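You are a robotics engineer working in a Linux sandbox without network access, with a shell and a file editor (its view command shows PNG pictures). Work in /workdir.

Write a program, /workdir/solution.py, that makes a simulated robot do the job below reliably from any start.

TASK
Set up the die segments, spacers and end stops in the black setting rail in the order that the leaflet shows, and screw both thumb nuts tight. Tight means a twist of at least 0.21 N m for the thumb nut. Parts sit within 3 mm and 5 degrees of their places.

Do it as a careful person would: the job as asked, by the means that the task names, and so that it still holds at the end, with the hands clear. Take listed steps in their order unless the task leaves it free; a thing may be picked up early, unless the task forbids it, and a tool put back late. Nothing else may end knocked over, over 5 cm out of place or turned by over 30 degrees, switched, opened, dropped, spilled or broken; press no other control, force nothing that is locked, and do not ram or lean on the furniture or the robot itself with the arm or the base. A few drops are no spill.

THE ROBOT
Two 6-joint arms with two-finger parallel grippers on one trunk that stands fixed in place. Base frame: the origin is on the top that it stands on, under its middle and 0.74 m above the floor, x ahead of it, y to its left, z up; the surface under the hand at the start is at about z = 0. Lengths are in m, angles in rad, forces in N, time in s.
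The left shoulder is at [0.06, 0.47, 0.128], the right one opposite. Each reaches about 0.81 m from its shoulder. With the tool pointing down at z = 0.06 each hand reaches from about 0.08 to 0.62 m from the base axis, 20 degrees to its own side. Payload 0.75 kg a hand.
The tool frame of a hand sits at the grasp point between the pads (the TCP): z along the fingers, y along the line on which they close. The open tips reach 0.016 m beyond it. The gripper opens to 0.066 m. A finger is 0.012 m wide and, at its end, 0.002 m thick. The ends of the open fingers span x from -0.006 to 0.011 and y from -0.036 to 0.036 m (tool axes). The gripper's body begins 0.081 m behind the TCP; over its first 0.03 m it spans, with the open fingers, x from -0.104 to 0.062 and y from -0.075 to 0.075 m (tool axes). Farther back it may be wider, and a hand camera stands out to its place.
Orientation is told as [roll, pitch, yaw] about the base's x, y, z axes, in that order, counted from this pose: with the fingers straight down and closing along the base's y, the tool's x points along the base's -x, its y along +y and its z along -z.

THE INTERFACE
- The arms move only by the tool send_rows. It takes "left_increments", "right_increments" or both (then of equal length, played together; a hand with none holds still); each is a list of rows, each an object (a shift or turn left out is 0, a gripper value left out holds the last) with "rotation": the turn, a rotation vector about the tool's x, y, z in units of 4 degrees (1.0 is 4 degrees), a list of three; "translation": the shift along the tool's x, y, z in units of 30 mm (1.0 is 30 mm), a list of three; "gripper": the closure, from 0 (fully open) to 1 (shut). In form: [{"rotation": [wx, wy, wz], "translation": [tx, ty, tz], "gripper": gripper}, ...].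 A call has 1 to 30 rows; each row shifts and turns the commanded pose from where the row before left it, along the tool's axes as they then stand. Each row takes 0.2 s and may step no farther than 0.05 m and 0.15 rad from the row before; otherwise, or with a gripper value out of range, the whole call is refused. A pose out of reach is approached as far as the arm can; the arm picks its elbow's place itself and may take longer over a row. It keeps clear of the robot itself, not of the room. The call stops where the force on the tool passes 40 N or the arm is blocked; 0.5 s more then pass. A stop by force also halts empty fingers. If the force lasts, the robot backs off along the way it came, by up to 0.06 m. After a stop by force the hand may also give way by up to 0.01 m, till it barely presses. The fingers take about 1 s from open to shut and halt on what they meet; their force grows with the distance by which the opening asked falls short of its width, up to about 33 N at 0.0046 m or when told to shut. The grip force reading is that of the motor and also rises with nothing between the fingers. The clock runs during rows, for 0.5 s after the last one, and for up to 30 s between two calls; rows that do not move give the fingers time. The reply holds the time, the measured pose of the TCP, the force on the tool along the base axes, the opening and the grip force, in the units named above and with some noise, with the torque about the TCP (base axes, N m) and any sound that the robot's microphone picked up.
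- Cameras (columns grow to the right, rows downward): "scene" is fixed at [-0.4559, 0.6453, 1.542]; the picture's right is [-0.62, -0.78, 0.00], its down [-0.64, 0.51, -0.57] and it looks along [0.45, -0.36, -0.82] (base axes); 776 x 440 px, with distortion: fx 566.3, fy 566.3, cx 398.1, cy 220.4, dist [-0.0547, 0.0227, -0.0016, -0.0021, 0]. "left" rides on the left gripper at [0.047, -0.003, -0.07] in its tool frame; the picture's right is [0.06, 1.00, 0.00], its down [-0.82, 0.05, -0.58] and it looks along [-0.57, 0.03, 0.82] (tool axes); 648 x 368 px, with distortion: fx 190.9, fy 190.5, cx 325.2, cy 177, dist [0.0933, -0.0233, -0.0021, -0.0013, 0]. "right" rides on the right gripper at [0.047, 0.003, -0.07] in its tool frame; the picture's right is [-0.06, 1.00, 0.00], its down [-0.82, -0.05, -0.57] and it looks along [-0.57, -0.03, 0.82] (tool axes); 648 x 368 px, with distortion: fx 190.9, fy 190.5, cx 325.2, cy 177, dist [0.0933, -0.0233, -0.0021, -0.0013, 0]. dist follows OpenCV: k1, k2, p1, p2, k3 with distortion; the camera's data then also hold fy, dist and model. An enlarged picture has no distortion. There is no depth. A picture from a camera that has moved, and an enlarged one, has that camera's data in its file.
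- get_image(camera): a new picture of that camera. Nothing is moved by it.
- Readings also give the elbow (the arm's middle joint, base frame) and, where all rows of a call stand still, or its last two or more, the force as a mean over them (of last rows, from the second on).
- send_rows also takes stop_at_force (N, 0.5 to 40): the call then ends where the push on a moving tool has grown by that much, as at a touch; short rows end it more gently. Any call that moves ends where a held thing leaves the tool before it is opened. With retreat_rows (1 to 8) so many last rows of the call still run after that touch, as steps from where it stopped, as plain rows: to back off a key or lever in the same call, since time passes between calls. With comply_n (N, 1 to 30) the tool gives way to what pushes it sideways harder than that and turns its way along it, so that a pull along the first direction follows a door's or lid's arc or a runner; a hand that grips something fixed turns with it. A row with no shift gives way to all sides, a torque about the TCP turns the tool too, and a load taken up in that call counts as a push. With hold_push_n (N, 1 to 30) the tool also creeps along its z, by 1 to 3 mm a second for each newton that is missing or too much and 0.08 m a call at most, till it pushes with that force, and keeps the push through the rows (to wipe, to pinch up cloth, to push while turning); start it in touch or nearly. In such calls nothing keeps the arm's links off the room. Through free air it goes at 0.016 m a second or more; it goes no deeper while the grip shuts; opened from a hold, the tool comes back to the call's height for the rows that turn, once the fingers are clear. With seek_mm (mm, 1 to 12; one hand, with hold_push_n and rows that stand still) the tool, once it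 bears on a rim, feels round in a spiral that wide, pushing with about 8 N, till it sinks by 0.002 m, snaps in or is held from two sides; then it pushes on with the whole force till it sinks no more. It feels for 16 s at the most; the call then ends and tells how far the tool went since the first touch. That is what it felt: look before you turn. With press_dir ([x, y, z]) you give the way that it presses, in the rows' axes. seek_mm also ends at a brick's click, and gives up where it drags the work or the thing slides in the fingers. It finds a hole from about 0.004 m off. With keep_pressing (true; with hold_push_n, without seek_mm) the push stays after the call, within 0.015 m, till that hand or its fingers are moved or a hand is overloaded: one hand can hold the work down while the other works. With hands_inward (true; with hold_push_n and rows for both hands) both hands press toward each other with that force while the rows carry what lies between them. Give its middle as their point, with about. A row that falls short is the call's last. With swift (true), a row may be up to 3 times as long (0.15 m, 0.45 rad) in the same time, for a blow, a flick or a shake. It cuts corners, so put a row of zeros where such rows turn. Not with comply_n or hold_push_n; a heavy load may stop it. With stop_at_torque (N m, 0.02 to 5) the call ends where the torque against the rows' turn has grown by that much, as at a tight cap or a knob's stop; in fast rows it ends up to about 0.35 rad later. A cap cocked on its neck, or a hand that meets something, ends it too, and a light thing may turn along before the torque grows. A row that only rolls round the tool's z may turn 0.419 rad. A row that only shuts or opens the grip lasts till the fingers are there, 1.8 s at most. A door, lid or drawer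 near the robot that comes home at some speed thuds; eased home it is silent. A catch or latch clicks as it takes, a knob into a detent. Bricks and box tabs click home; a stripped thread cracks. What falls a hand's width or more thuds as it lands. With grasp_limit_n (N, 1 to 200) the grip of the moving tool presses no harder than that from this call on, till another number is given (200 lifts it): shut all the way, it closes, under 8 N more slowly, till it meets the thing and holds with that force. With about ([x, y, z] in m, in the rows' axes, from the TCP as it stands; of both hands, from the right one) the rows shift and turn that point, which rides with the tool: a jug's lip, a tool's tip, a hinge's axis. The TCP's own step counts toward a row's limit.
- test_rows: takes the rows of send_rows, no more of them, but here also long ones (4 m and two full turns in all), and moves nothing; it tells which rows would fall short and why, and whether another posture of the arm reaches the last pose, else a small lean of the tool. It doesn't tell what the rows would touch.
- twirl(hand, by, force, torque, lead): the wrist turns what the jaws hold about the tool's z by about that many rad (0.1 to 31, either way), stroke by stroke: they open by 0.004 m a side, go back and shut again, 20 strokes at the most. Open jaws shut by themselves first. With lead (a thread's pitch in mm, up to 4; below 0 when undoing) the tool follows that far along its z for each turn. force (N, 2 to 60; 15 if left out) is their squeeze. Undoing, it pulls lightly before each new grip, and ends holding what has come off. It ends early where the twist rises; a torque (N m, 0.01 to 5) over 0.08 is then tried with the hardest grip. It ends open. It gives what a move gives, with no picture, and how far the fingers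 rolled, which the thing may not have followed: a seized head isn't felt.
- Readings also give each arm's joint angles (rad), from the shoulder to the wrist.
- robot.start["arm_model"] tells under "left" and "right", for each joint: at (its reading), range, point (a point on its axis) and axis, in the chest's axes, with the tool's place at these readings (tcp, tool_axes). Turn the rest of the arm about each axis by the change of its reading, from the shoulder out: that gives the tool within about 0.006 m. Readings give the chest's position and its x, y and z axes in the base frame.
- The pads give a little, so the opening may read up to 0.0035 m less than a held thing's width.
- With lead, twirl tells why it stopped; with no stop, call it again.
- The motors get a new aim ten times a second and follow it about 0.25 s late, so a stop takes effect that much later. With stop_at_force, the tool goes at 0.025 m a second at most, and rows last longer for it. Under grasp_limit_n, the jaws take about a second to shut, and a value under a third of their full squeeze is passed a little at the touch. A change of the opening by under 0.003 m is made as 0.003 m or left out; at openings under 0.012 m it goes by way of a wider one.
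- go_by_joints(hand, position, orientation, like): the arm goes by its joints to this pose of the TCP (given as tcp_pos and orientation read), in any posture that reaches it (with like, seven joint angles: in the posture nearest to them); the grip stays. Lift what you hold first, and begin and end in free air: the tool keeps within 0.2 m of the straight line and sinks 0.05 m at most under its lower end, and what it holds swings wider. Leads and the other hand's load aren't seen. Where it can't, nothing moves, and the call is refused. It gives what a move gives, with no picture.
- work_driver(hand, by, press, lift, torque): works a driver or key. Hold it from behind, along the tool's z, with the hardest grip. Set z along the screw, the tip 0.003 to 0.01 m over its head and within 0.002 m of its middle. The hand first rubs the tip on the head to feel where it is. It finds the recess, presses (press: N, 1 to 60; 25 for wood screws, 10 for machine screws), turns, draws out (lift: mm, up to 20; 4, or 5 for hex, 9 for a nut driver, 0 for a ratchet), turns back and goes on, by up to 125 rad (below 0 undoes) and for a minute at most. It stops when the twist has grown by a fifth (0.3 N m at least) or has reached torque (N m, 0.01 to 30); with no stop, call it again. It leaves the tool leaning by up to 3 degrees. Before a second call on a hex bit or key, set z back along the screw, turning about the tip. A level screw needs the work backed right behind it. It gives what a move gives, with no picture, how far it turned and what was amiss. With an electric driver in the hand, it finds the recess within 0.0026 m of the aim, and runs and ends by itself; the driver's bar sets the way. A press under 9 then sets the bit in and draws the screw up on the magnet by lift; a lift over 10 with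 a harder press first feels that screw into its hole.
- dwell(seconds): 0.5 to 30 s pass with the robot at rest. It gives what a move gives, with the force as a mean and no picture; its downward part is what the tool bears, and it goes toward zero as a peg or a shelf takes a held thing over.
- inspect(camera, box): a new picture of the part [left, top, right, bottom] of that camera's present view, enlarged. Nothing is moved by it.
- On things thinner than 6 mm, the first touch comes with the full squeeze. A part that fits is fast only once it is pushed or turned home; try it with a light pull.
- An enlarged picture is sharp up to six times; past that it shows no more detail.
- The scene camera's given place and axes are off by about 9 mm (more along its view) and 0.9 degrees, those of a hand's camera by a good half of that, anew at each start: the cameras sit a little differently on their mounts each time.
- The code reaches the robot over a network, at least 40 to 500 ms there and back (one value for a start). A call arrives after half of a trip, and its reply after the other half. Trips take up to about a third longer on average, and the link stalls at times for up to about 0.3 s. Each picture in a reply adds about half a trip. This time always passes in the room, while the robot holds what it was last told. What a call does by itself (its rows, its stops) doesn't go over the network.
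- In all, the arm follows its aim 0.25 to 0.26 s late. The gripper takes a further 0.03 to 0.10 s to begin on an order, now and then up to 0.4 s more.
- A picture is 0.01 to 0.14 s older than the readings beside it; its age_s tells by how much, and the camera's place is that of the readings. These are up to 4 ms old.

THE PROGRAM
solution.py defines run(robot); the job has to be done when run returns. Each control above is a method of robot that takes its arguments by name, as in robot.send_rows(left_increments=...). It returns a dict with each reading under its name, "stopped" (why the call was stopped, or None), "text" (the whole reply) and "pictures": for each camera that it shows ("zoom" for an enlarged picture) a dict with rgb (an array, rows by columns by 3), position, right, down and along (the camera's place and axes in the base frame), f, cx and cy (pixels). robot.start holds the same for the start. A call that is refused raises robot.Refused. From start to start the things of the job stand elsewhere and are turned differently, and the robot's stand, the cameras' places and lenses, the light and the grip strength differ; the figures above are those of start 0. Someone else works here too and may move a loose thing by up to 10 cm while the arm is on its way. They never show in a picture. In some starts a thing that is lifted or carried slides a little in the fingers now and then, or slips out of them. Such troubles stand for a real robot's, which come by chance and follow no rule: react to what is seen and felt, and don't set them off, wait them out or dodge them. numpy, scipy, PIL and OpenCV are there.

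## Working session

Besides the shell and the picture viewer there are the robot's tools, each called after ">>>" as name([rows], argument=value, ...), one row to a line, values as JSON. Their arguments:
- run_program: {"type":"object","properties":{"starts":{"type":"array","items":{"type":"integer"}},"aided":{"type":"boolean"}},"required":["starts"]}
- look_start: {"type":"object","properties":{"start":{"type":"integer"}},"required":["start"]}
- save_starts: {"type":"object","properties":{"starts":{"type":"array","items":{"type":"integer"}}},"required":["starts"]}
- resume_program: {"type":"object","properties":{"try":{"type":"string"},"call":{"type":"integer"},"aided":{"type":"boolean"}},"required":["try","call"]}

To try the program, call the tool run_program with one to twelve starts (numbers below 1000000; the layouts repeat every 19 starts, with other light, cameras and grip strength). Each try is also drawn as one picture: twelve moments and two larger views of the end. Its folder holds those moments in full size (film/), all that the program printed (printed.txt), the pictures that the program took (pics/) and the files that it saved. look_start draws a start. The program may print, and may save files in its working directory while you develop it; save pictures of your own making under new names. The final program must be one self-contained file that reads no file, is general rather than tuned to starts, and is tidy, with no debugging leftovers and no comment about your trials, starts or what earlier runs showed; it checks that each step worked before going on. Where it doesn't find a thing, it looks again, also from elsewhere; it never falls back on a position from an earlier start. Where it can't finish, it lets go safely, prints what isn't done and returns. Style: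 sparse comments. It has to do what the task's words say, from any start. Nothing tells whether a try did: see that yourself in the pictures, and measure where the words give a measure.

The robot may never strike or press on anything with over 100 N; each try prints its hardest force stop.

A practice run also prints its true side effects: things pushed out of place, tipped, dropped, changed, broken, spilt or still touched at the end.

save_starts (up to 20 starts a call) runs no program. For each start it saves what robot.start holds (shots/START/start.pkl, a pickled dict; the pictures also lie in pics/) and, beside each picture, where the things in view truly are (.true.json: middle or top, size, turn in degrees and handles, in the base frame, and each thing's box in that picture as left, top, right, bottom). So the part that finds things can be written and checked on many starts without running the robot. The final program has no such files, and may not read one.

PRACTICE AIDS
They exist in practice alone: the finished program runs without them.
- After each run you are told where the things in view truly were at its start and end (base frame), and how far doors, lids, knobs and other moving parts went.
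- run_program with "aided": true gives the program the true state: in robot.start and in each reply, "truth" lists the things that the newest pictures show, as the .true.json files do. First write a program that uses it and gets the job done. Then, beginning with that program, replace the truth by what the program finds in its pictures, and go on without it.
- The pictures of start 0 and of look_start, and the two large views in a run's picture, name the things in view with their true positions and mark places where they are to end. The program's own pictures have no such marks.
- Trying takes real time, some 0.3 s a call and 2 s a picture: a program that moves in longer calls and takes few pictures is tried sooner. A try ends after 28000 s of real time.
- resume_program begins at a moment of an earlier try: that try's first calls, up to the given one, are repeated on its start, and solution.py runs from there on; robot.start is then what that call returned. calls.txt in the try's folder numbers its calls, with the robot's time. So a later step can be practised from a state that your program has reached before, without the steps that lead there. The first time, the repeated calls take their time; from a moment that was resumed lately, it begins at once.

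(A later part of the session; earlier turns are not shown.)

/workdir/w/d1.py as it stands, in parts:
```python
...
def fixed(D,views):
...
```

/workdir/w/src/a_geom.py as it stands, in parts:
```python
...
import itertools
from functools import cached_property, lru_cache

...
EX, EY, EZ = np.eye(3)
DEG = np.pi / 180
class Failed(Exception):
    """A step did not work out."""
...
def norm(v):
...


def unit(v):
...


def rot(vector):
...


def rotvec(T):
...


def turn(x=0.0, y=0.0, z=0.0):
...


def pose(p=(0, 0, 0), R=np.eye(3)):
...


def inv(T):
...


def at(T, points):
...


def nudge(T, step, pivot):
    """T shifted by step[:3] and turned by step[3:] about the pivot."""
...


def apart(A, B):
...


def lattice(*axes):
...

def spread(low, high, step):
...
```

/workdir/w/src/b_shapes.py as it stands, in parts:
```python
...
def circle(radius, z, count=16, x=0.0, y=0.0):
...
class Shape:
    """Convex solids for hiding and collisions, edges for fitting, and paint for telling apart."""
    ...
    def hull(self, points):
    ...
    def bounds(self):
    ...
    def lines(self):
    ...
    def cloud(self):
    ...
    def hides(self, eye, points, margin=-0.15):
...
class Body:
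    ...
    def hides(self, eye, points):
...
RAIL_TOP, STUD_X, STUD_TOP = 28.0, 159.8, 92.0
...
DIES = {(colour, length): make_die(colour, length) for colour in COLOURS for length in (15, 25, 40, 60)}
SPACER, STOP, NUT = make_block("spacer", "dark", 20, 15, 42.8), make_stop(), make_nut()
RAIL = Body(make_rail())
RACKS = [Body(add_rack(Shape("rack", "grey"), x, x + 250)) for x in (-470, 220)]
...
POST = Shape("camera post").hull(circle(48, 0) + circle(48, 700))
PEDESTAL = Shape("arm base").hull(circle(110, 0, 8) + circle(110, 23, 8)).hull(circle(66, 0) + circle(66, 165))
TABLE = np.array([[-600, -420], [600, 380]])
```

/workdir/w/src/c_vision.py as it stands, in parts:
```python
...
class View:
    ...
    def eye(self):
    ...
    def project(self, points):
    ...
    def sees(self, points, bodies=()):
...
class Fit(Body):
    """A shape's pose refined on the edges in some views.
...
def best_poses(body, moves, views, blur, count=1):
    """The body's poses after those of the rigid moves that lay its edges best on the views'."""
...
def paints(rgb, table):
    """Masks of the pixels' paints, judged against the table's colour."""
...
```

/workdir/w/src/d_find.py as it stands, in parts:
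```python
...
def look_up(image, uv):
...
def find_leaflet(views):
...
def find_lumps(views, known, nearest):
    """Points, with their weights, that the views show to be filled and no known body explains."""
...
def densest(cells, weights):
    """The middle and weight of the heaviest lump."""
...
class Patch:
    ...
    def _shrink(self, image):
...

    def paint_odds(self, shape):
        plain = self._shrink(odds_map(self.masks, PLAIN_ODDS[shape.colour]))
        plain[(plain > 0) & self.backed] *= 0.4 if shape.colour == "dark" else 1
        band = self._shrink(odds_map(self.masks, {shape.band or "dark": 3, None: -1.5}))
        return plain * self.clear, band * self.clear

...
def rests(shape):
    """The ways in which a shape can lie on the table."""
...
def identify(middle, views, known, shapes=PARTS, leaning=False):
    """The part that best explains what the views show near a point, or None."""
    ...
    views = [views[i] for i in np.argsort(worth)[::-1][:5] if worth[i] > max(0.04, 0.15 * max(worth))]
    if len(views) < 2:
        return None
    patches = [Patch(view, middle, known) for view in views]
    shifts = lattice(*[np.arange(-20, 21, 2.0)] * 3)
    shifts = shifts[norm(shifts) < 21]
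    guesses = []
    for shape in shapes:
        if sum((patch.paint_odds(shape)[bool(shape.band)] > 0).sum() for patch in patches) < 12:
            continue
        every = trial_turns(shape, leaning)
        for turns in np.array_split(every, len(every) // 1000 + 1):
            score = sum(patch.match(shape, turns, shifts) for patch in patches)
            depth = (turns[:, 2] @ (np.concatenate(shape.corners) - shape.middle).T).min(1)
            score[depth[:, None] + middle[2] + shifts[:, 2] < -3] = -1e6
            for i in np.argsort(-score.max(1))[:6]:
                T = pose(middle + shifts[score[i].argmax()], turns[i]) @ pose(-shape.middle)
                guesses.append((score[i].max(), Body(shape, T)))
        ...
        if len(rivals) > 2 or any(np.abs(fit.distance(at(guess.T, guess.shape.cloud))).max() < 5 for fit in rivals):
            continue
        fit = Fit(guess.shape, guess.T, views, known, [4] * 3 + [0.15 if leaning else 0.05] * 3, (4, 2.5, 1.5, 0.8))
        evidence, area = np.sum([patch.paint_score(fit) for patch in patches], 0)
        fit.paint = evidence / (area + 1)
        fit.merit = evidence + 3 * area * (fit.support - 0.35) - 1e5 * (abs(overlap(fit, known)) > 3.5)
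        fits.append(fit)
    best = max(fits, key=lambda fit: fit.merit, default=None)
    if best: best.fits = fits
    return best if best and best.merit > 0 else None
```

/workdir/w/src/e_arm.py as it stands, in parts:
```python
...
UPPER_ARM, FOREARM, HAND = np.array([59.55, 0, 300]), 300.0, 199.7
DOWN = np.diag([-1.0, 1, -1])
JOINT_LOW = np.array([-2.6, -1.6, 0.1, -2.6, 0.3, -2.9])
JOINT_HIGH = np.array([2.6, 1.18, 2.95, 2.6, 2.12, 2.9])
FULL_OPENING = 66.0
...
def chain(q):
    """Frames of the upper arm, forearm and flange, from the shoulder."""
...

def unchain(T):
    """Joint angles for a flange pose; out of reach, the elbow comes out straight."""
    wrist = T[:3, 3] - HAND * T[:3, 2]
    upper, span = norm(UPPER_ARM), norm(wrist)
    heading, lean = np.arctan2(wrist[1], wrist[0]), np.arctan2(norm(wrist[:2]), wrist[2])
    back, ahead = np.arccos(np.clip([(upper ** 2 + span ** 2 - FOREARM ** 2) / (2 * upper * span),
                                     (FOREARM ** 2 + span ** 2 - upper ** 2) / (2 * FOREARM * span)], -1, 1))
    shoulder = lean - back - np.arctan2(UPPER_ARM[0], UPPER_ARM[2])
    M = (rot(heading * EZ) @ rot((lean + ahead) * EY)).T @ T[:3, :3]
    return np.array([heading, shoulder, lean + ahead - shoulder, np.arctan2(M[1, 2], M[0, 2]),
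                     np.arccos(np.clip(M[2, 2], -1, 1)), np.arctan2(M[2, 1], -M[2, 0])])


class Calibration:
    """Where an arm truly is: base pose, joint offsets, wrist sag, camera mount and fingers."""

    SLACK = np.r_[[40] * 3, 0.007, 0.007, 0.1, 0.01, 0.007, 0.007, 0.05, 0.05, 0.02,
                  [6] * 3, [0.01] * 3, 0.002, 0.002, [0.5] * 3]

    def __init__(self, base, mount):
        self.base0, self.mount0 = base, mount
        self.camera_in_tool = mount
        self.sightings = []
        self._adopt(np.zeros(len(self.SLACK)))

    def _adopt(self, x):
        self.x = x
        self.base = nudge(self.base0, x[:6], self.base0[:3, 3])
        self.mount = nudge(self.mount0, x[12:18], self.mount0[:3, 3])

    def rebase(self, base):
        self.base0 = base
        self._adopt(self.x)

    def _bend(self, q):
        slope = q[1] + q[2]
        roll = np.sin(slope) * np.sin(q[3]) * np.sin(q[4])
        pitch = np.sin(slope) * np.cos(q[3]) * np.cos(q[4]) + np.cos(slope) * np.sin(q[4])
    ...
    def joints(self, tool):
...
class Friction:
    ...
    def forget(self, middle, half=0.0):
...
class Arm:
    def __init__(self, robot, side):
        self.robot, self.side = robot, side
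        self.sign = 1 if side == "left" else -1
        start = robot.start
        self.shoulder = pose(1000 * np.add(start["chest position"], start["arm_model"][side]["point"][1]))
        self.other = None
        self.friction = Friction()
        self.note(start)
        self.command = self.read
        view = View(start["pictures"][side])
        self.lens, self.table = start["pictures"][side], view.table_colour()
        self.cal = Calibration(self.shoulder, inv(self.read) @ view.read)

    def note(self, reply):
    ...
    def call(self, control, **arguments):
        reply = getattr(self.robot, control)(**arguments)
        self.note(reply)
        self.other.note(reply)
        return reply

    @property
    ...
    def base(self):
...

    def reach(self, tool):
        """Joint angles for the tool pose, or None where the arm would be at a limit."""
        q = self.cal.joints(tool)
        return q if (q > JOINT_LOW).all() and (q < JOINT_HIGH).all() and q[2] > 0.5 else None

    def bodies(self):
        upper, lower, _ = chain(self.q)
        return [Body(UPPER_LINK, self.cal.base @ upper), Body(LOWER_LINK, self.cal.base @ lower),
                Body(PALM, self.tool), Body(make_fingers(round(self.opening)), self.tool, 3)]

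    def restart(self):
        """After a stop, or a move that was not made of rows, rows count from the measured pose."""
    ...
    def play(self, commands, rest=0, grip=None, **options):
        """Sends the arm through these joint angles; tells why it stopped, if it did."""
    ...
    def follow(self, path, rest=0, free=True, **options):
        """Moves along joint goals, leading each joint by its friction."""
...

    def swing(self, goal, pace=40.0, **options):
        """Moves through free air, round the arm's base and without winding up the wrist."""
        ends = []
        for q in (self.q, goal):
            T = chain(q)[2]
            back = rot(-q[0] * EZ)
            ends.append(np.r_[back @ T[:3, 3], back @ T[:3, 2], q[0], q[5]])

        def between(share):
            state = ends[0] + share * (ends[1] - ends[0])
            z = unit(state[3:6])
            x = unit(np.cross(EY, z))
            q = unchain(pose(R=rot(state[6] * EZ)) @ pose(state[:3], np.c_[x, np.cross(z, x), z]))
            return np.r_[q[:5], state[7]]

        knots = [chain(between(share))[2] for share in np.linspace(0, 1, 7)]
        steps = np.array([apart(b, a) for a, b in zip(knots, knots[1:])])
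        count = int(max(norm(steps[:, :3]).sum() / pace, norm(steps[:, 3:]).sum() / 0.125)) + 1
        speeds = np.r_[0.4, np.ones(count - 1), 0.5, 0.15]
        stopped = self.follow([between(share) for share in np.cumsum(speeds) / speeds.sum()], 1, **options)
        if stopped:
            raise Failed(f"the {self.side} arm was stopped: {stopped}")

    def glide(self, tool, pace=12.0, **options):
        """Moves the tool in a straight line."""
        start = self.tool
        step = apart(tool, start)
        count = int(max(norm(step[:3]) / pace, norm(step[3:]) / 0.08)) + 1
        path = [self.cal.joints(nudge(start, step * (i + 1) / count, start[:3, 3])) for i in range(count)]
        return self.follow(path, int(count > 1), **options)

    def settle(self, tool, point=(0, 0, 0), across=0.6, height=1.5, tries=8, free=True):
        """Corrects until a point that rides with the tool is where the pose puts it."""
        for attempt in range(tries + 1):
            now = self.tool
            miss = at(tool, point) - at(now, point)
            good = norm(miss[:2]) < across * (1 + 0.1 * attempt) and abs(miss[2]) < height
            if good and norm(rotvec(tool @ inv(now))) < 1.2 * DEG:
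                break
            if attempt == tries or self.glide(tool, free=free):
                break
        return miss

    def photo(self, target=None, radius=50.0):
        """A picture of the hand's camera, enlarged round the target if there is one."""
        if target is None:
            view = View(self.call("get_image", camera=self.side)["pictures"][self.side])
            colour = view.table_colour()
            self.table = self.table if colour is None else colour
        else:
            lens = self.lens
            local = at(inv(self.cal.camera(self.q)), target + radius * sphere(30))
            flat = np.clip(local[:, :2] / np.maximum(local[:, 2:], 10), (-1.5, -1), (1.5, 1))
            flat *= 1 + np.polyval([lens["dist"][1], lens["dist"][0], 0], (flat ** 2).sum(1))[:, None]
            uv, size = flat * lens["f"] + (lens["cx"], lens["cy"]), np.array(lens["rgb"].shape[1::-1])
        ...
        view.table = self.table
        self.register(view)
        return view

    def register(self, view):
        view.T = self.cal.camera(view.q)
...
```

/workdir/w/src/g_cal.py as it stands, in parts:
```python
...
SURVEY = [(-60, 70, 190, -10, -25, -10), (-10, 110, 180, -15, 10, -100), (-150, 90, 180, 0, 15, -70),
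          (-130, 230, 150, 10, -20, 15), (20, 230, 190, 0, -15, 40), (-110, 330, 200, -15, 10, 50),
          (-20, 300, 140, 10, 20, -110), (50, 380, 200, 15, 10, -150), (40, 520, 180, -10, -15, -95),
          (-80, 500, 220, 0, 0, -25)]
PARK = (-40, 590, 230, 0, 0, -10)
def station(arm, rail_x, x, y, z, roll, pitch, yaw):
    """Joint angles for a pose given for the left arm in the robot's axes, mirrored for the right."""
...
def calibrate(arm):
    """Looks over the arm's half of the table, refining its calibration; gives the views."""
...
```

View /workdir/w/g.png

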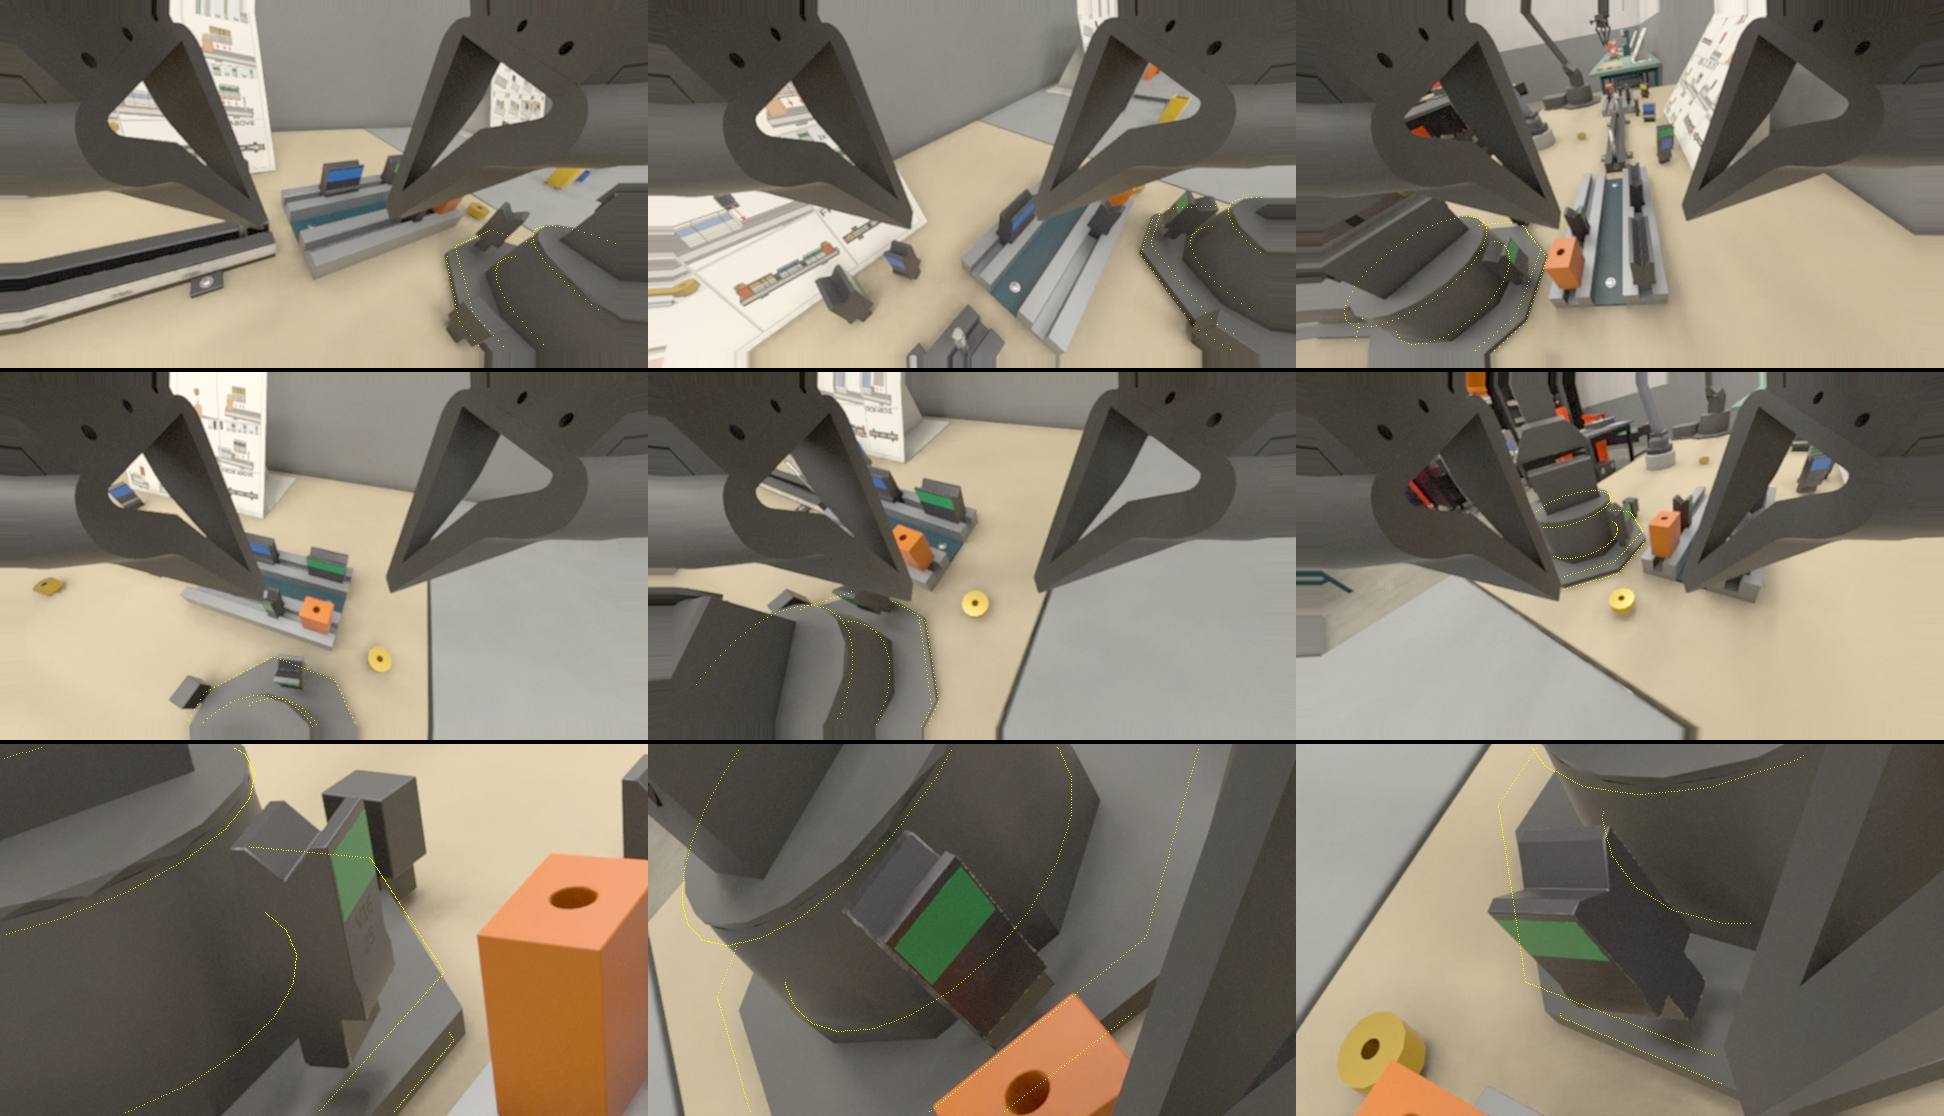

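```bash
cd /workdir && python3 - <<'E'
f='w/src/e_arm.py'; s=open(f).read()
i=s.index('def unchain'); j=s.index('class Calibration')
s=s[:i]+'''def unchain(T):
    """Joint angles for flange poses; out of reach, the elbow comes out straight."""
    wrist = T[..., :3, 3] - HAND * T[..., :3, 2]
    upper, span = norm(UPPER_ARM), norm(wrist)
    heading, lean = np.arctan2(wrist[..., 1], wrist[..., 0]), np.arccos(wrist[..., 2] / span)
    back, ahead = np.arccos(np.clip([(upper ** 2 + span ** 2 - FOREARM ** 2) / (2 * upper * span),
                                     (FOREARM ** 2 + span ** 2 - upper ** 2) / (2 * FOREARM * span)], -1, 1))
    shoulder = lean - back - np.arctan2(UPPER_ARM[0], UPPER_ARM[2])
    M = Rotation.from_euler("ZY", np.stack([heading, lean + ahead], -1)).inv().as_matrix() @ T[..., :3, :3]
    return np.stack([heading, shoulder, lean + ahead - shoulder, np.arctan2(M[..., 1, 2], M[..., 0, 2]),
                     np.arccos(np.clip(M[..., 2, 2], -1, 1)), np.arctan2(M[..., 2, 1], -M[..., 2, 0])], -1)


def arc(start, goal, pace=40.0, detour=(0, 0, 0)):
    """Joint angles on a way round the arm's base that does not wind up the wrist."""
    ends = []
    for q in (start, goal):
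        T = pose(R=rot(-q[0] * EZ)) @ chain(q)[2]
        ends.append(np.r_[T[:3, 3], T[:3, 2], q[0], q[5]])

    def between(share):
        state = ends[0] + share * (ends[1] - ends[0])
        z = unit(state[3:6])
        x = unit(np.cross(EY, z))
        place = state[:3] + np.multiply(detour, 1 - (2 * share - 1) ** 4)
        q = unchain(pose(R=rot(state[6] * EZ)) @ pose(place, np.c_[x, np.cross(z, x), z]))
        return np.r_[q[:5], state[7]]

    knots = [chain(between(share))[2] for share in np.linspace(0, 1, 21)]
    steps = np.array([apart(b, a) for a, b in zip(knots, knots[1:])])
    rows = np.r_[0, np.maximum(norm(steps[:, :3]) / pace, norm(steps[:, 3:]) / 0.125).cumsum() + 1e-6]
    speeds = np.r_[0.4, np.ones(int(rows[-1])), 0.5, 0.15]
    shares = np.interp(speeds.cumsum() / speeds.sum(), rows / rows[-1], np.linspace(0, 1, 21))
    return [between(share) for share in shares]


'''+s[j:]
i=s.index('    def swing'); j=s.index('    def glide')
s=s[:i]+'''    def swing(self, goal, pace=40.0, detour=(0, 0, 0), **options):
        stopped = self.follow(arc(self.q, goal, pace, detour), 1, **options)
        if stopped:
            raise Failed(f"the {self.side} arm was stopped: {stopped}")

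'''+s[j:]
i=s.index('    def reach'); j=s.index('    def bodies')
s=s[:i]+'''    def strain(self, tools):
        """How awkward the tool poses are for the arm; infinite where it would be at a limit."""
        cal = self.cal
        q = unchain(inv(cal.base) @ tools @ cal.camera_in_tool @ inv(cal.mount)) - cal.x[6:12]
        cost = 2.5 * np.maximum(1 - q[..., 2], 0) + 2 * np.maximum(0.6 - q[..., 4], 0) + 0.4 * np.abs(q[..., 3])
        return np.where(((q > JOINT_LOW) & (q < JOINT_HIGH)).all(-1), cost + 0.02 * q[..., 5] ** 2, np.inf)

    def eased(self, tool):
        """The tool pose, leaning outward as far as the arm needs to reach it."""
        axis = unit(np.cross(tool[:3, 3] - self.base, EZ))
        while self.cal.joints(tool)[2] < 0.65:
            tool = nudge(tool, np.r_[np.cross(axis, EZ), 0.02 * axis * (tool[2, 2] < -0.5)], tool[:3, 3])
        return tool

'''+s[j:]
s=s.replace("JOINT_LOW = np.array([-2.6, -1.6, 0.1, -2.6, 0.3, -2.9])","JOINT_LOW = np.array([-2.0, -1.5, 0.52, -1.5, 0.3, -2.85])").replace("JOINT_HIGH = np.array([2.6, 1.18, 2.95, 2.6, 2.12, 2.9])","JOINT_HIGH = np.array([2.0, 1.18, 2.9, 1.5, 2.12, 2.85])")
s=s.replace("self.other = None\n","self.other = self.park = self.held = None\n")
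s=s.replace('''        self.other.note(reply)
''','''        self.other.note(reply)
        log_call(self, control, arguments, reply)  #D
''')
s=s.replace('''            good = norm(miss[:2])''','''            log('    settle', miss, rotvec(tool @ inv(now)) / DEG, (self.cal.joints(tool) - self.q) * 1000, self.force)  #D
            good = norm(miss[:2])''')
s=s.replace('''        self.register(view)
        return view
''','''        self.register(view)
        log_view(self, view)  #D
        return view
''')
open(f,'w').write(s)
f='w/src/d_find.py'; s=open(f).read()
s=s.replace('''        if sum((patch.paint_odds(shape)[bool(shape.band)] > 0).sum() for patch in patches) < 12:
''','''        if sum(patch.amount(shape.band or shape.colour) for patch in patches) < 30:
''')
s=s.replace('''    def paint_odds(self, shape):''','''    def amount(self, paint):
        """The area near the middle that has this paint."""
        return (self._shrink(np.float32(self.masks[paint])) * self.clear)[16:-16, 16:-16].sum() * self.CELL ** 2

    def paint_odds(self, shape):''')
s=s.replace('''    if best: best.fits = fits
    return best if best and best.merit > 0 else None''','''    if best: best.fits = fits  #D
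    log_identify(middle, views, best, leaning)  #D
    return best if best and best.merit > 0 and best.support > 0.42 else None''')
open(f,'w').write(s)
f='w/src/b_shapes.py'; s=open(f).read()
s=s.replace('''.hull(circle(110, 0, 8) + circle(110, 23, 8)).hull(circle(66, 0) + circle(66, 165))''','''.hull(circle(110, 0, 8) + circle(110, 10, 8) + circle(100, 23, 8))
PEDESTAL.hull(circle(68, 0) + circle(68, 80)).hull(circle(55, 0) + circle(55, 160))''')
open(f,'w').write(s)
f='w/src/a_geom.py'; s=open(f).read()
s=s.replace("from functools","from collections import Counter\nfrom functools")
open(f,'w').write(s)
E
cat > w/src/h_plan.py <<'E'


# ---------------------------------------------------------------- grips and regrips

PAD_DEPTH, CARRY_HEIGHT, FAR, REGRIP_COST = 8.0, 112.0, 30.0, 2.5


@lru_cache(maxsize=None)
def hand_cloud(opening):
    """Points round the hand, with more margin the farther they lie from the fingertips."""
    levels = ((16, -5, 5, 0, 2), (8, -8, 7, 1, 5), (0, -11, 8, 2, 8), (-12, -16, 11, 3, 14),
              (-25, -20, 13, 4, 21), (-40, -27, 20, 6, 34), (-58, -33, 23, 8, 36))
    points = [lattice(spread(x0, x1, 14), s * (opening / 2 + spread(y0, y1, 14)), [z])
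              for z, x0, x1, y0, y1 in levels for s in (1, -1)]
    points += [lattice(spread(-42, 42, 28), spread(-80, 80, 27), [-76]), lattice([-42, 42], [-80, 80], [-125]),
               lattice([40, 68], [-25, 0, 25], [-58, -100]), lattice([-110, -75], [-40, 0, 40], [-100, -160]),
               circle(48, -185, 8), circle(48, -245, 8)]
    return np.concatenate(points)


def placed(poses, points):
    return points @ poses[..., :3, :3].swapaxes(-1, -2) + poses[..., None, :3, 3]


def clearances(points, bodies, far=FAR):
    """Each point's distance from the bodies, if less than far."""
    flat = points.reshape(-1, 3)
    gaps, low, high = np.full(len(flat), far), flat.min(0), flat.max(0)
    for body in bodies:
        box = at(body.T, lattice(*body.shape.bounds.T))
        if (box.min(0) - far < high).all() and (box.max(0) + far > low).all():
            near = ((flat > box.min(0) - far) & (flat < box.max(0) + far)).all(1)
            gaps[near] = np.minimum(gaps[near], body.distance(flat[near]))
    return gaps.reshape(points.shape[:-1])


def way_out(tools):
    """The direction between the fingers that is nearest to straight up."""
    return unit(EZ - tools[..., :3, 1] * tools[..., 2:3, 1])


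def backed_off(tools, distance):
    moved = tools.copy()
    moved[..., :3, 3] += np.asarray(distance)[..., None] * way_out(tools)
    return moved


def grip_width(shape, grip):
    if shape is NUT:
        return 29.5
    if abs(grip[0, 1]) > 0.7:
        return np.ptp(shape.bounds[:, 0])
    return {"yellow": 16.0, "blue": 20.0, "green": 24.0}.get(shape.band, 26.0)


@lru_cache(maxsize=None)
def grips_for(shape):
    """Tool poses in a part's frame."""
    height, rise, aside = {NUT: (12, 3, 0), SPACER: (27, 4, 5), STOP: (30, 10, 4)}.get(shape, (31, 15, 4))
    grips = []
    for yaw, tilt in lattice(np.arange(0, 360, 30 if shape is NUT else 90), np.arange(0, 360, 10)) * DEG:
        pad = pose((aside * np.sin(tilt), 0, height + rise * np.cos(tilt)), turn(y=tilt) @ DOWN)
        grips.append(pose(R=turn(z=yaw)) @ pad @ pose((NUT_OFFSET * (shape is NUT), 0, -PAD_DEPTH)))
    return np.array(grips)


def grip_costs(arm, shape, places, grips, obstacles, lift=32.0):
    """The cost of each grip on a part at each place."""
    tools = places[:, None] @ grips
    lean = np.arccos(np.clip(-tools[..., 2, 2], -1, 1))
    cost = np.where((lean < 62 * DEG) & (np.abs(tools[..., 2, 1]) < 0.8), 0.6 * lean + lean ** 2, np.inf)
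    for distance in (0, lift):
        alive = np.isfinite(cost)
        if alive.any():
            cost[alive] += arm.strain(backed_off(tools[alive], distance)) / 2
    widths = np.array([grip_width(shape, grip) for grip in grips])
    for width in set(widths):
        alive = np.isfinite(cost) & (widths == width)
        if alive.any():
            points = placed(tools[alive], hand_cloud(width + 8))
            points = np.concatenate([points, points[:, :24] + 16 * way_out(tools[alive])[:, None]], 1)
            gap = np.minimum(clearances(points, obstacles), points[..., 2]).min(1)
            cost[alive] += np.where(gap > 0.5, 4 / np.clip(gap, 0.5, 12), np.inf)
    return cost


def free_spots(arms, obstacles):
    """Some roomy spots on the table, most of them where both arms reach."""
    between = (arms[0].base + arms[1].base) / 2 * (1, 1, 0)
    spots = lattice(np.arange(-420, 421, 12.0), np.arange(between[1] + 50, 130, 12.0), [0])
    room = clearances(spots + 5 * EZ, obstacles, 75.0)
    chosen = []
    for anchor in ((0, 120), (0, 170), (60, 130), (-60, 130), (170, 150), (-170, 150), (280, 150), (-280, 150)):
        worth = np.where(room > 38, room - 0.25 * norm(spots - between - (*anchor, 0)), -np.inf)
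        if np.isfinite(worth.max()):
            chosen.append(spots[worth.argmax()])
            room[norm(spots - chosen[-1]) < 40] = 0
    return chosen


def resting_places(shape, spot):
    places = []
    for rest, yaw in itertools.product(rests(shape), np.arange(0, 360, 20) * DEG):
        if rest[2, 2] > -0.9 and not (shape is NUT and rest[2, 2] > 0.9 and yaw):
            T = pose(spot, turn(z=yaw) @ rest) @ pose(-shape.middle)
            places.append(pose(-at(T, np.concatenate(shape.corners))[:, 2].min() * EZ) @ T)
    return np.array(places)


class Route:
    """Plans how a part gets home: with one grip, or by way of spots on the table."""

    def __init__(self, arms, shape, home, obstacles):
        self.arms, self.shape, self.obstacles = arms, shape, obstacles
        self.grips = grips_for(shape)
        self.homes = np.array([home @ pose(R=turn(z=yaw * DEG)) for yaw in range(0, 360, 30 if shape is NUT else 180)])

    def costs(self, arm, places, grips):
        return grip_costs(arm, self.shape, places, grips, self.obstacles)

    def home_costs(self, arm, grips):
        lean = np.arccos(np.clip(-grips[:, 2, 2], -1, 1))
        fitting = lean < 9 * DEG if self.shape is NUT else np.abs(grips[:, 1, 1]) > 0.9
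        cost = grip_costs(arm, self.shape, self.homes, grips, self.obstacles, 90 if self.shape is STOP else 32)
        return np.where(fitting, cost + 2 * lean ** 2, np.inf)

    @cached_property
    def stages(self):
        """Places on the table, spot by spot, and the cost of getting home from each."""
        spots = [resting_places(self.shape, spot) for spot in free_spots(self.arms, self.obstacles)]
        if not spots:
            raise Failed("there is no room on the table")
        costs = np.hstack([np.vstack([self.costs(arm, places, self.grips) for places in spots]) for arm in self.arms])
        onward = np.concatenate([self.home_costs(arm, self.grips).min(0) for arm in self.arms])
        for _ in range(3):
            remaining = REGRIP_COST + (costs + onward).min(1)
            onward = np.minimum(onward, (costs + remaining[:, None]).min(0))
        return spots, remaining, onward.reshape(2, -1)

    def pickings(self, T):
        """Arms and grips for the part at T, the best first."""
        here = np.array([self.costs(arm, T[None], self.grips)[0] for arm in self.arms])
        total = here + [self.home_costs(arm, self.grips).min(0) for arm in self.arms]
        if total.min() > REGRIP_COST + 3:
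            total = here + self.stages[2]
        for side, index in zip(*np.unravel_index(np.argsort(total, None), total.shape)):
            if np.isfinite(total[side, index]):
                log('  picking', self.arms[side].side, 'cost', here[side, index], total[side, index], 'grip z', self.grips[index][:3, 2], 'y', self.grips[index][:3, 1])  #D
                yield self.arms[side], self.grips[index]

    def destination(self, arm):
        """Where the part in the arm's hand is best taken, and whether that is home."""
        grip = inv(arm.held.T)[None]
        direct = self.home_costs(arm, grip)[:, 0]
        if direct.min() > REGRIP_COST + 2:
            spots, remaining, _ = self.stages
            staged = np.concatenate([self.costs(arm, places, grip)[:, 0] for places in spots]) + np.minimum(remaining, 99)
            log('  destination', direct.min(), staged.min())  #D
            if staged.min() < direct.min():
                return np.concatenate(spots)[staged.argmin()], False
        if not np.isfinite(direct.min()):
            raise Failed(f"the {self.shape.name} cannot be put anywhere")
        return self.homes[direct.argmin()], True
E
cat > w/src/i_bench.py <<'E'


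# ---------------------------------------------------------------- keeping track of the table

def above(arm, tool):
    """A pose over the given one in which the hand and its load clear everything on the table."""
    points = hand_cloud(FULL_OPENING)
    if arm.held:
        points = np.r_[points, at(arm.held.T, arm.held.shape.cloud)]
    for _ in range(2):
        tool = arm.eased(pose(max(CARRY_HEIGHT - at(tool, points)[:, 2].min(), 0) * EZ) @ tool)
    return tool


class Bench:
    """What stands where, and the arms' ways round it."""

    def __init__(self, robot):
        self.arms = left, right = Arm(robot, "left"), Arm(robot, "right")
        left.other, right.other = right, left
        self.fixed, self.parts, self.strangers = [RAIL, *RACKS], [], []
        self.wanted = Counter()

    def explore(self):
        left, right = self.arms
        right.swing(station(right, 340, *PARK))
        seen = {arm: calibrate(arm) for arm in self.arms}
        for arm, views in seen.items():
            for view in views:
                arm.register(view)
        views = seen[left] + seen[right]
        self.leaflet = find_leaflet(views)
        self.fixed += [self.leaflet, Body(POST, pose((left.cal.base @ inv(left.shoulder))[:3, 3] * (1, 1, 0)))]
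        self.fixed += [Body(PEDESTAL, pose(arm.base * (1, 1, 0))) for arm in self.arms]
        return views

    def known(self, but=None):
        return [body for body in self.fixed + self.parts if body is not but]

    def obstacles(self, but=None):
        return self.known(but) + [Body(STRANGER, pose(middle * (1, 1, 0))) for middle, mass in self.strangers if mass > 200]

    def missing(self):
        return list(self.wanted - Counter(part.shape for part in self.parts))

    def rise(self, arm):
        tool = arm.tool
        top = above(arm, tool)
        height = top[2, 3] - tool[2, 3]
        if height > 8:
            stopped = arm.glide(backed_off(tool, min(height, 30)), top, pace=20)
            if stopped:
                raise Failed(f"the {arm.side} arm was stopped on the way up: {stopped}")

    def park(self, arm):
        if np.abs(arm.q - arm.park).max() > 0.1:
            self.travel(arm, arm.cal.tool(arm.park), alone=False)

    def travel(self, arm, tool, alone=True):
        if alone:
            self.park(arm.other)
        self.rise(arm)
        goal, obstacles = arm.cal.joints(tool), self.obstacles() + arm.other.bodies()
        points = hand_cloud(FULL_OPENING)
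        if arm.held:
            points = np.r_[points, at(arm.held.T, arm.held.shape.cloud)]

        def worth(detour):
            path = arc(arm.q, goal, 30, detour)
            gaps = clearances(placed(np.array([arm.cal.tool(q) for q in path]), points), obstacles).min(1)
            return -(np.maximum(18 - gaps, 0) ** 2).sum() - 0.1 * norm(detour) - 1e4 * (min(q[2] for q in path) < 0.4)

        detours = ((0, 0, 0), (-50, 0, 20), (-110, 0, 50), (-170, 0, 110), (70, 0, 30))
        arm.swing(goal, 28 if arm.held else 40, max(detours, key=worth), grip=None if arm.held else FULL_OPENING)

    def viewpoints(self, arm, point):
        """Costs, tool poses and directions from which the arm can look at a point."""
        camera = arm.cal.camera_in_tool[:3, 3]
        ray = unit((8, 0, 16) - camera)
        tools, directions = [], []
        for heading, slope, yaw in lattice(np.arange(0, 360, 30), [48, 68], np.arange(0, 360, 30)) * DEG:
            direction, R = turn(y=-slope, z=heading)[:, 0], turn(z=yaw) @ DOWN
            R = rot(unit(np.cross(direction, R @ ray)) * np.arccos(-direction @ R @ ray)) @ R
            tools.append(pose(point + 235 * direction - R @ camera, R))
            directions.append(direction)
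        tools = np.array(tools)
        points = placed(tools, hand_cloud(FULL_OPENING))
        safe = (clearances(points, self.obstacles() + arm.other.bodies()) > 22).all(1) & (points[..., 2] > 105).all(1)
        cost = np.where(safe, arm.strain(tools) + np.arccos(np.clip(-tools[:, 2, 2], -1, 1)), np.inf)
        for body in self.fixed[3:]:
            cost[body.hides(point + 10 * EZ, point + 235 * np.array(directions))] += 3
        return cost, tools, np.array(directions)

    def look_round(self, point, count=3):
        """Wide and enlarged views of a point from several sides."""
        options = {arm: self.viewpoints(arm, point) for arm in self.arms}
        arm = max(self.arms, key=lambda arm: (options[arm][0] < 2.5).sum())
        cost, tools, directions = options[arm]
        views = []
        while len(views) < 2 * count and np.isfinite(cost.min()):
            best = (cost + 0.2 * norm(rotvec(tools @ inv(arm.tool)))).argmin()
            self.travel(arm, tools[best])
            views += [arm.photo(), arm.photo(point, 55)]
            likeness = directions @ directions[best]
            cost = np.where(likeness > np.cos(22 * DEG), np.inf, cost + 4 * np.maximum(likeness - 0.6, 0))
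        return views

    def survey(self):
        views = []
        for arm in self.arms:
            self.park(arm.other)
            self.park(arm)
            for place in SURVEY[::-1]:
                self.travel(arm, arm.cal.tool(station(arm, (arm.shoulder @ inv(arm.cal.base))[0, 3], *place)))
                views.append(arm.photo())
        return views

    def vanished(self, views):
        """Forgets the parts in whose place the views show bare table, and gives them."""
        tables = [(view, paints(view.rgb, view.table)["table"]) for view in views if view.valid is not None]
        gone = []
        for part in self.parts:
            core = part.middle + 0.5 * (at(part.T, part.shape.cloud[::4]) - part.middle)
            shares = [look_up(table, view.project(core[view.sees(core)])).sum() / len(core)
                      for view, table in tables if norm(part.middle - view.eye) < 450]
            if max(shares, default=0) > 0.6:
                gone.append(part)
                log('  vanished', part.shape.name, part.middle, shares)  #D
        self.parts = [part for part in self.parts if part not in gone]
        return gone

    def admit(self, part):
        alike = [other for other in self.parts if other.shape is part.shape]
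        if len(alike) >= max(self.wanted[part.shape], 1):
            self.parts.remove(min(alike, key=lambda other: norm(other.middle - part.middle)))
        self.parts.append(part)

    def take_stock(self, views):
        """Identifies what the views show beyond the known things; notes the rest as strangers."""
        self.vanished(views)
        wide = [view for view in views if view.valid is not None]
        for least in (150, 30):
            cells, weights = find_lumps(wide, self.known(), self.arms[0].base[1] - 40)
            self.strangers = []
            while len(cells) and (lump := densest(cells, weights))[1] > least:
                part = identify(lump[0], views, self.known()) if self.missing() or lump[1] > 150 else None
                left = norm(cells[:, :2] - lump[0][:2]) > (8 if part else 25)
                if part:
                    self.admit(part)
                    left &= part.distance(cells) > 12
                else:
                    self.strangers.append(lump)
                cells, weights = cells[left], weights[left]
        log('  stock', len(self.parts), 'missing', [shape.name for shape in self.missing()], 'strangers', self.strangers)  #D

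    def search(self, views):
        """Takes stock, and looks more closely at strangers while a part is missing."""
        examined = []
        self.take_stock(views)
        while self.missing() and len(examined) < 5:
            fresh = [middle for middle, _ in self.strangers if all(norm(middle - old) > 15 for old in examined)]
            if not fresh:
                break
            examined.append(fresh[0])
            views = views + self.look_round(fresh[0])
            self.take_stock(views)
            for middle, _ in self.strangers:
                if self.missing() and norm(middle - fresh[0]) < 45:
                    part = identify(middle, views, self.known(), self.missing(), leaning=True)
                    if part:
                        self.admit(part)
                        self.take_stock(views)
                        break
E
cat > w/src/j_job.py <<'E'


# ---------------------------------------------------------------- the job

class Place:
    def __init__(self, shape, x, z):
        self.shape, self.T = shape, pose((x, 0, z))
        self.tight = shape is not NUT

    def error(self, part):
        """The part's offset from this place, and its angle to it."""
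        flips = [pose(R=turn(z=yaw)) for yaw in (0, np.pi)]
        angle = np.arccos(min(part.T[2, 2], 1)) if self.shape is NUT else norm(rotvec(part.T @ flips)).min()
        return part.middle - at(self.T, self.shape.middle), angle

    def holds(self, part):
        offset, angle = self.error(part)
        return part.shape is self.shape and (np.abs(offset) < (1.8, 2.5, 2.5)).all() and angle < 4.5 * DEG


def lay_out(order):
    """The places in the rail, in the order in which the leaflet fills them."""
    row = []
    for colour, lengths in order:
        row += [SPACER] * bool(row) + [DIES[colour, length] for length in lengths]
    places, x = [], 18.3 - STUD_X
    for shape in row:
        length = np.ptp(shape.bounds[:, 0])
        places.append(Place(shape, x + 0.12 + length / 2, 13))
        x += 0.12 + length
    left, right = ([Place(STOP, x, 20), Place(NUT, x, 74)] for x in (-STUD_X, STUD_X))
    return left + places + right


class Job(Bench):
    def refit(self, part, views, slack=(3, 3, 0.7, 0.01, 0.01, 0.1)):
        """Measures a part afresh; tells whether it is still about where it was."""
        fit = Fit(part.shape, part.T, views, self.known(part), slack, (4, 2, 1, 0.6))
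        log_fit('refit', fit, part, views, self.known(part))  #D
        if fit.support > 0.38 and fit.count > 40:
            part.T = fit.T
            return True
        return False

    def lose(self, part):
        self.parts.remove(part)
        self.scene = part.middle
        raise Failed(f"the {part.shape.name} is not where it was")

    def measure_held(self, arm, slack):
        """Finds how the part sits in the fingers."""
        shape = arm.held.shape
        if abs(arm.opening + 1.5 - grip_width(shape, inv(arm.held.T))) > 4:
            raise Failed(f"the {shape.name} is not properly in the fingers")
        guess = Body(shape, arm.tool @ arm.held.T)
        view = arm.photo(guess.middle, 0.85 * shape.radius + 5)
        tool = arm.cal.tool(view.q)
        guess, pad = Body(shape, tool @ arm.held.T), at(tool, PAD_DEPTH * EZ)
        steps = lattice(spread(-slack, slack, 1.5), [0], spread(-slack, slack, 1.5), [0],
                        spread(-0.04 * slack, 0.04 * slack, 0.04), [0])
        moves = tool @ np.array([nudge(np.eye(4), step, PAD_DEPTH * EZ) for step in steps]) @ inv(tool)
        fits = [Fit(shape, T, [view], (), (3, 0.5, 3, 0.02, 0.1, 0.02), (2, 1.2, 0.7, 0.4), pad, tool[:3, :3])
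                for T in [guess.T] + best_poses(guess, moves, [view], 3.0, 3)]
        fit = max(fits, key=lambda fit: fit.support + 0.03 * (fit is fits[0]))
        log_fit('held', fit, guess, [view], (), tool)  #D
        if fit.support < 0.25:
            raise Failed(f"the {shape.name} is not seen in the fingers")
        arm.held = Body(shape, inv(tool) @ fit.T)

    def opening_for(self, part, grip):
        """The opening that leaves the fingers most room on both sides."""
        width, obstacles = grip_width(part.shape, grip), self.obstacles(part)
        return width + max((24, 18, 14, 10, 7, 5), key=lambda extra: min(
            clearances(at(part.T @ grip, hand_cloud(width + extra)), obstacles).min(), 0.7 * extra))

    def pick_up(self, arm, part, grip):
        self.scene = part.middle
        self.travel(arm, above(arm, backed_off(part.T @ grip, 32)))
        for gone in self.vanished([arm.photo()]):
            self.scene = gone.middle
            raise Failed(f"the {gone.shape.name} was moved")
        arm.glide(backed_off(part.T @ grip, 32), pace=20)
        if not self.refit(part, [arm.photo(part.middle, part.shape.radius + 4)]):
            self.lose(part)
        tool = part.T @ grip
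        arm.play([], grip=self.opening_for(part, grip))
        arm.settle(backed_off(tool, 28), 16 * EZ, 1.5, 4)
        arm.glide(tool, pace=8)
        miss = arm.settle(tool, PAD_DEPTH * EZ, 0.9, 1.5, 4)
        if norm(miss) > 4:
            raise Failed(f"the fingers did not get round the {part.shape.name}")
        arm.play([], 1, grip=0)
        log('  gripped', arm.opening, grip_width(part.shape, grip))  #D
        self.parts.remove(part)
        arm.held = Body(part.shape, inv(grip))
        arm.friction.forget(0.006)
        self.rise(arm)
        self.measure_held(arm, 6)

    def release(self, arm):
        """Opens the fingers where the part stands; gives the part."""
        part = Body(arm.held.shape, arm.tool @ arm.held.T)
        arm.play([], 1, grip=self.opening_for(part, inv(arm.held.T)))
        arm.held = None
        arm.friction.forget(0.006)
        self.parts.append(part)
        return part

    def step_back(self, arm, part):
        """Draws the hand off a part and checks how it stands."""
        arm.glide(backed_off(arm.tool, 32))
        arm.play([], grip=FULL_OPENING)
        if not self.refit(part, [arm.photo(part.middle, part.shape.radius + 4)], (3, 3, 1, 0.03, 0.03, 0.1)):
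            self.lose(part)

    def hover(self, arm, T):
        """Brings the held part to a little over the pose T and measures its seat in the fingers again."""
        self.scene = T[:3, 3]
        self.travel(arm, above(arm, pose(12 * EZ) @ T @ inv(arm.held.T)))
        arm.glide(pose(12 * EZ) @ T @ inv(arm.held.T), pace=16)
        self.measure_held(arm, 6)

    def steer(self, arm, T, across, height, tries=8, free=True):
        return arm.settle(T @ inv(arm.held.T), arm.held.T[:3, 3], across, height, tries, free)

    def set_down(self, arm, T):
        self.hover(arm, pose(4 * EZ) @ T)
        self.steer(arm, pose(4 * EZ) @ T, 3, 1.5)
        arm.glide(pose(-1.5 * EZ) @ T @ inv(arm.held.T), pace=3, free=False)
        log('  set down', apart(arm.tool @ arm.held.T, T) / [1, 1, 1, DEG, DEG, DEG])  #D
        part = self.release(arm)
        part.T = pose((part.middle - at(T, part.shape.middle)) * (1, 1, 0)) @ T
        self.step_back(arm, part)

    def insert(self, arm, home):
        shape = arm.held.shape
        mouth = pose((0, 0, STUD_TOP - home[2, 3]) if shape is STOP else (2.5, 0, 15)) @ home
        self.hover(arm, pose(3 * EZ) @ mouth)
        log_rail(self, arm)  #D
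        for attempt in range(4):
            self.steer(arm, pose(2.5 * EZ) @ mouth, 0.6, 1.2)
            miss = self.steer(arm, pose(-6 * EZ) @ mouth, 3, 2.5, 2, False)
            if miss[2] > -3.5:
                break
            arm.glide(pose(10 * EZ) @ mouth @ inv(arm.held.T))
            self.measure_held(arm, 4)
        else:
            raise Failed(f"the {shape.name} does not go in")
        arm.glide(pose((mouth[0, 3] - home[0, 3], 0, 1)) @ home @ inv(arm.held.T), pace=6, free=False)
        self.steer(arm, home, 0.6, 1.0, 6, False)
        part = self.release(arm)
        part.T = pose((part.T[0, 3] - home[0, 3], 0, 0)) @ home
        self.step_back(arm, part)

    def screw_on(self, arm, home, place):
        mouth = pose((STUD_TOP - home[2, 3]) * EZ) @ home
        self.hover(arm, pose(3 * EZ) @ mouth)
        log_rail(self, arm)  #D
        self.steer(arm, pose(2.5 * EZ) @ mouth, 0.5, 1.2)
        self.steer(arm, pose(-3 * EZ) @ mouth, 3, 1.0, 2, False)
        for i in range(8):
            arm.photo(at(arm.tool, 16 * EZ), 35)
            reply = arm.call("twirl", hand=arm.side, by=6 if i == 0 else 31, force=15, torque=0.35, lead=1.25)
            arm.restart()
            log('  twirl', apart(arm.tool @ arm.held.T, home)[:3], reply["stopped"], reply["text"])  #D
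            if reply["stopped"]:
                break
        arm.held = None
        place.tight = True
        part = Body(NUT, home)
        self.parts.append(part)
        self.step_back(arm, part)

    def fill(self, place):
        """Moves the nearest fitting part one step on: to its place, or to where it can be regripped."""
        loose = [part for part in self.parts if part.shape is place.shape
                 and not any(other.holds(part) for other in self.places if other is not place)]
        if not loose:
            raise Failed(f"no {place.shape.name} was found")
        part = min(loose, key=lambda part: norm(part.middle - place.T[:3, 3]) if norm(place.error(part)[0]) < 25
                   else 1000 + part.middle[0])
        log('FILL', place.shape.name, place.T[:3, 3], 'from', part.middle, 'up', part.T[:3, 2])  #D
        route = Route(self.arms, part.shape, place.T, self.obstacles(part))
        arm, grip = next(route.pickings(part.T), (None, None))
        if arm is None:
            raise Failed(f"the {part.shape.name} cannot be gripped")
        self.pick_up(arm, part, grip)
        T, home = route.destination(arm)
        log('  to', T[:3, 3], T[:3, 2], home)  #D
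        if not home:
            self.set_down(arm, T)
        elif part.shape is NUT:
            self.screw_on(arm, T, place)
        else:
            self.insert(arm, T)

    def unfinished(self):
        return [place for place in self.places if not (place.tight and any(map(place.holds, self.parts)))]

    def prepare(self):
        views = self.explore()
        self.places = lay_out((("yellow", (40, 15, 25)), ("blue", (25, 40, 15)), ("green", (15, 25, 40))))
        self.wanted = Counter(place.shape for place in self.places)
        self.search(views)

    def work(self):
        for _ in range(STEPS):
            checkpoint(self)  #D
            if not self.unfinished():
                break
            self.fill(self.unfinished()[0])
E
sed -i 's/^PAD_DEPTH, CARRY_HEIGHT, FAR, REGRIP_COST = 8.0, 112.0, 30.0, 2.5/PAD_DEPTH, NUT_OFFSET, CARRY_HEIGHT, FAR, REGRIP_COST = 8.0, 2.5, 112.0, 30.0, 2.5/' w/src/h_plan.py
python3 - <<'E'
f='/workdir/w/src/e_arm.py'; s=open(f).read()
i=s.index('    def glide'); j=s.index('    def settle')
s=s[:i]+'''    def glide(self, *tools, pace=12.0, **options):
        """Moves the tool in straight lines."""
        path = []
        for start, end in zip((self.tool, *tools), tools):
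            step = apart(end, start)
            count = int(max(norm(step[:3]) / pace, norm(step[3:]) / 0.08)) + 1
            path += [self.cal.joints(nudge(start, step * (i + 1) / count, start[:3, 3])) for i in range(count)]
        return self.follow(path, int(len(path) > 1), **options)

'''+s[j:]
open(f,'w').write(s)
f='/workdir/w/src/b_shapes.py'; s=open(f).read()
s=s.replace('TABLE =','STRANGER = Shape("unknown thing").hull(circle(25, 0, 8) + circle(25, 60, 8))\nTABLE =')
open(f,'w').write(s)
E
head -5 runs/008_start4/calls.txt; tail -3 runs/008_start4/calls.txt | cut -c1-200; ls runs/008_start4/pics | head -12; ls runs/008_start4
```

```text
1 4.5 s send_rows
2 6.1 s send_rows
3 6.2 s inspect
4 6.6 s get_image
5 10.4 s send_rows
167 224.4 s get_image
168 224.7 s inspect
169 229.4 s send_rows
000_left.json
000_left.png
000_right.json
000_right.png
000_scene.json
000_scene.png
004_zoom.json
004_zoom.png
005_left.json
005_left.png
007_left.json
007_left.png
calls.txt
film
film.png
pics
printed.txt
solution.py
survey.pkl
```

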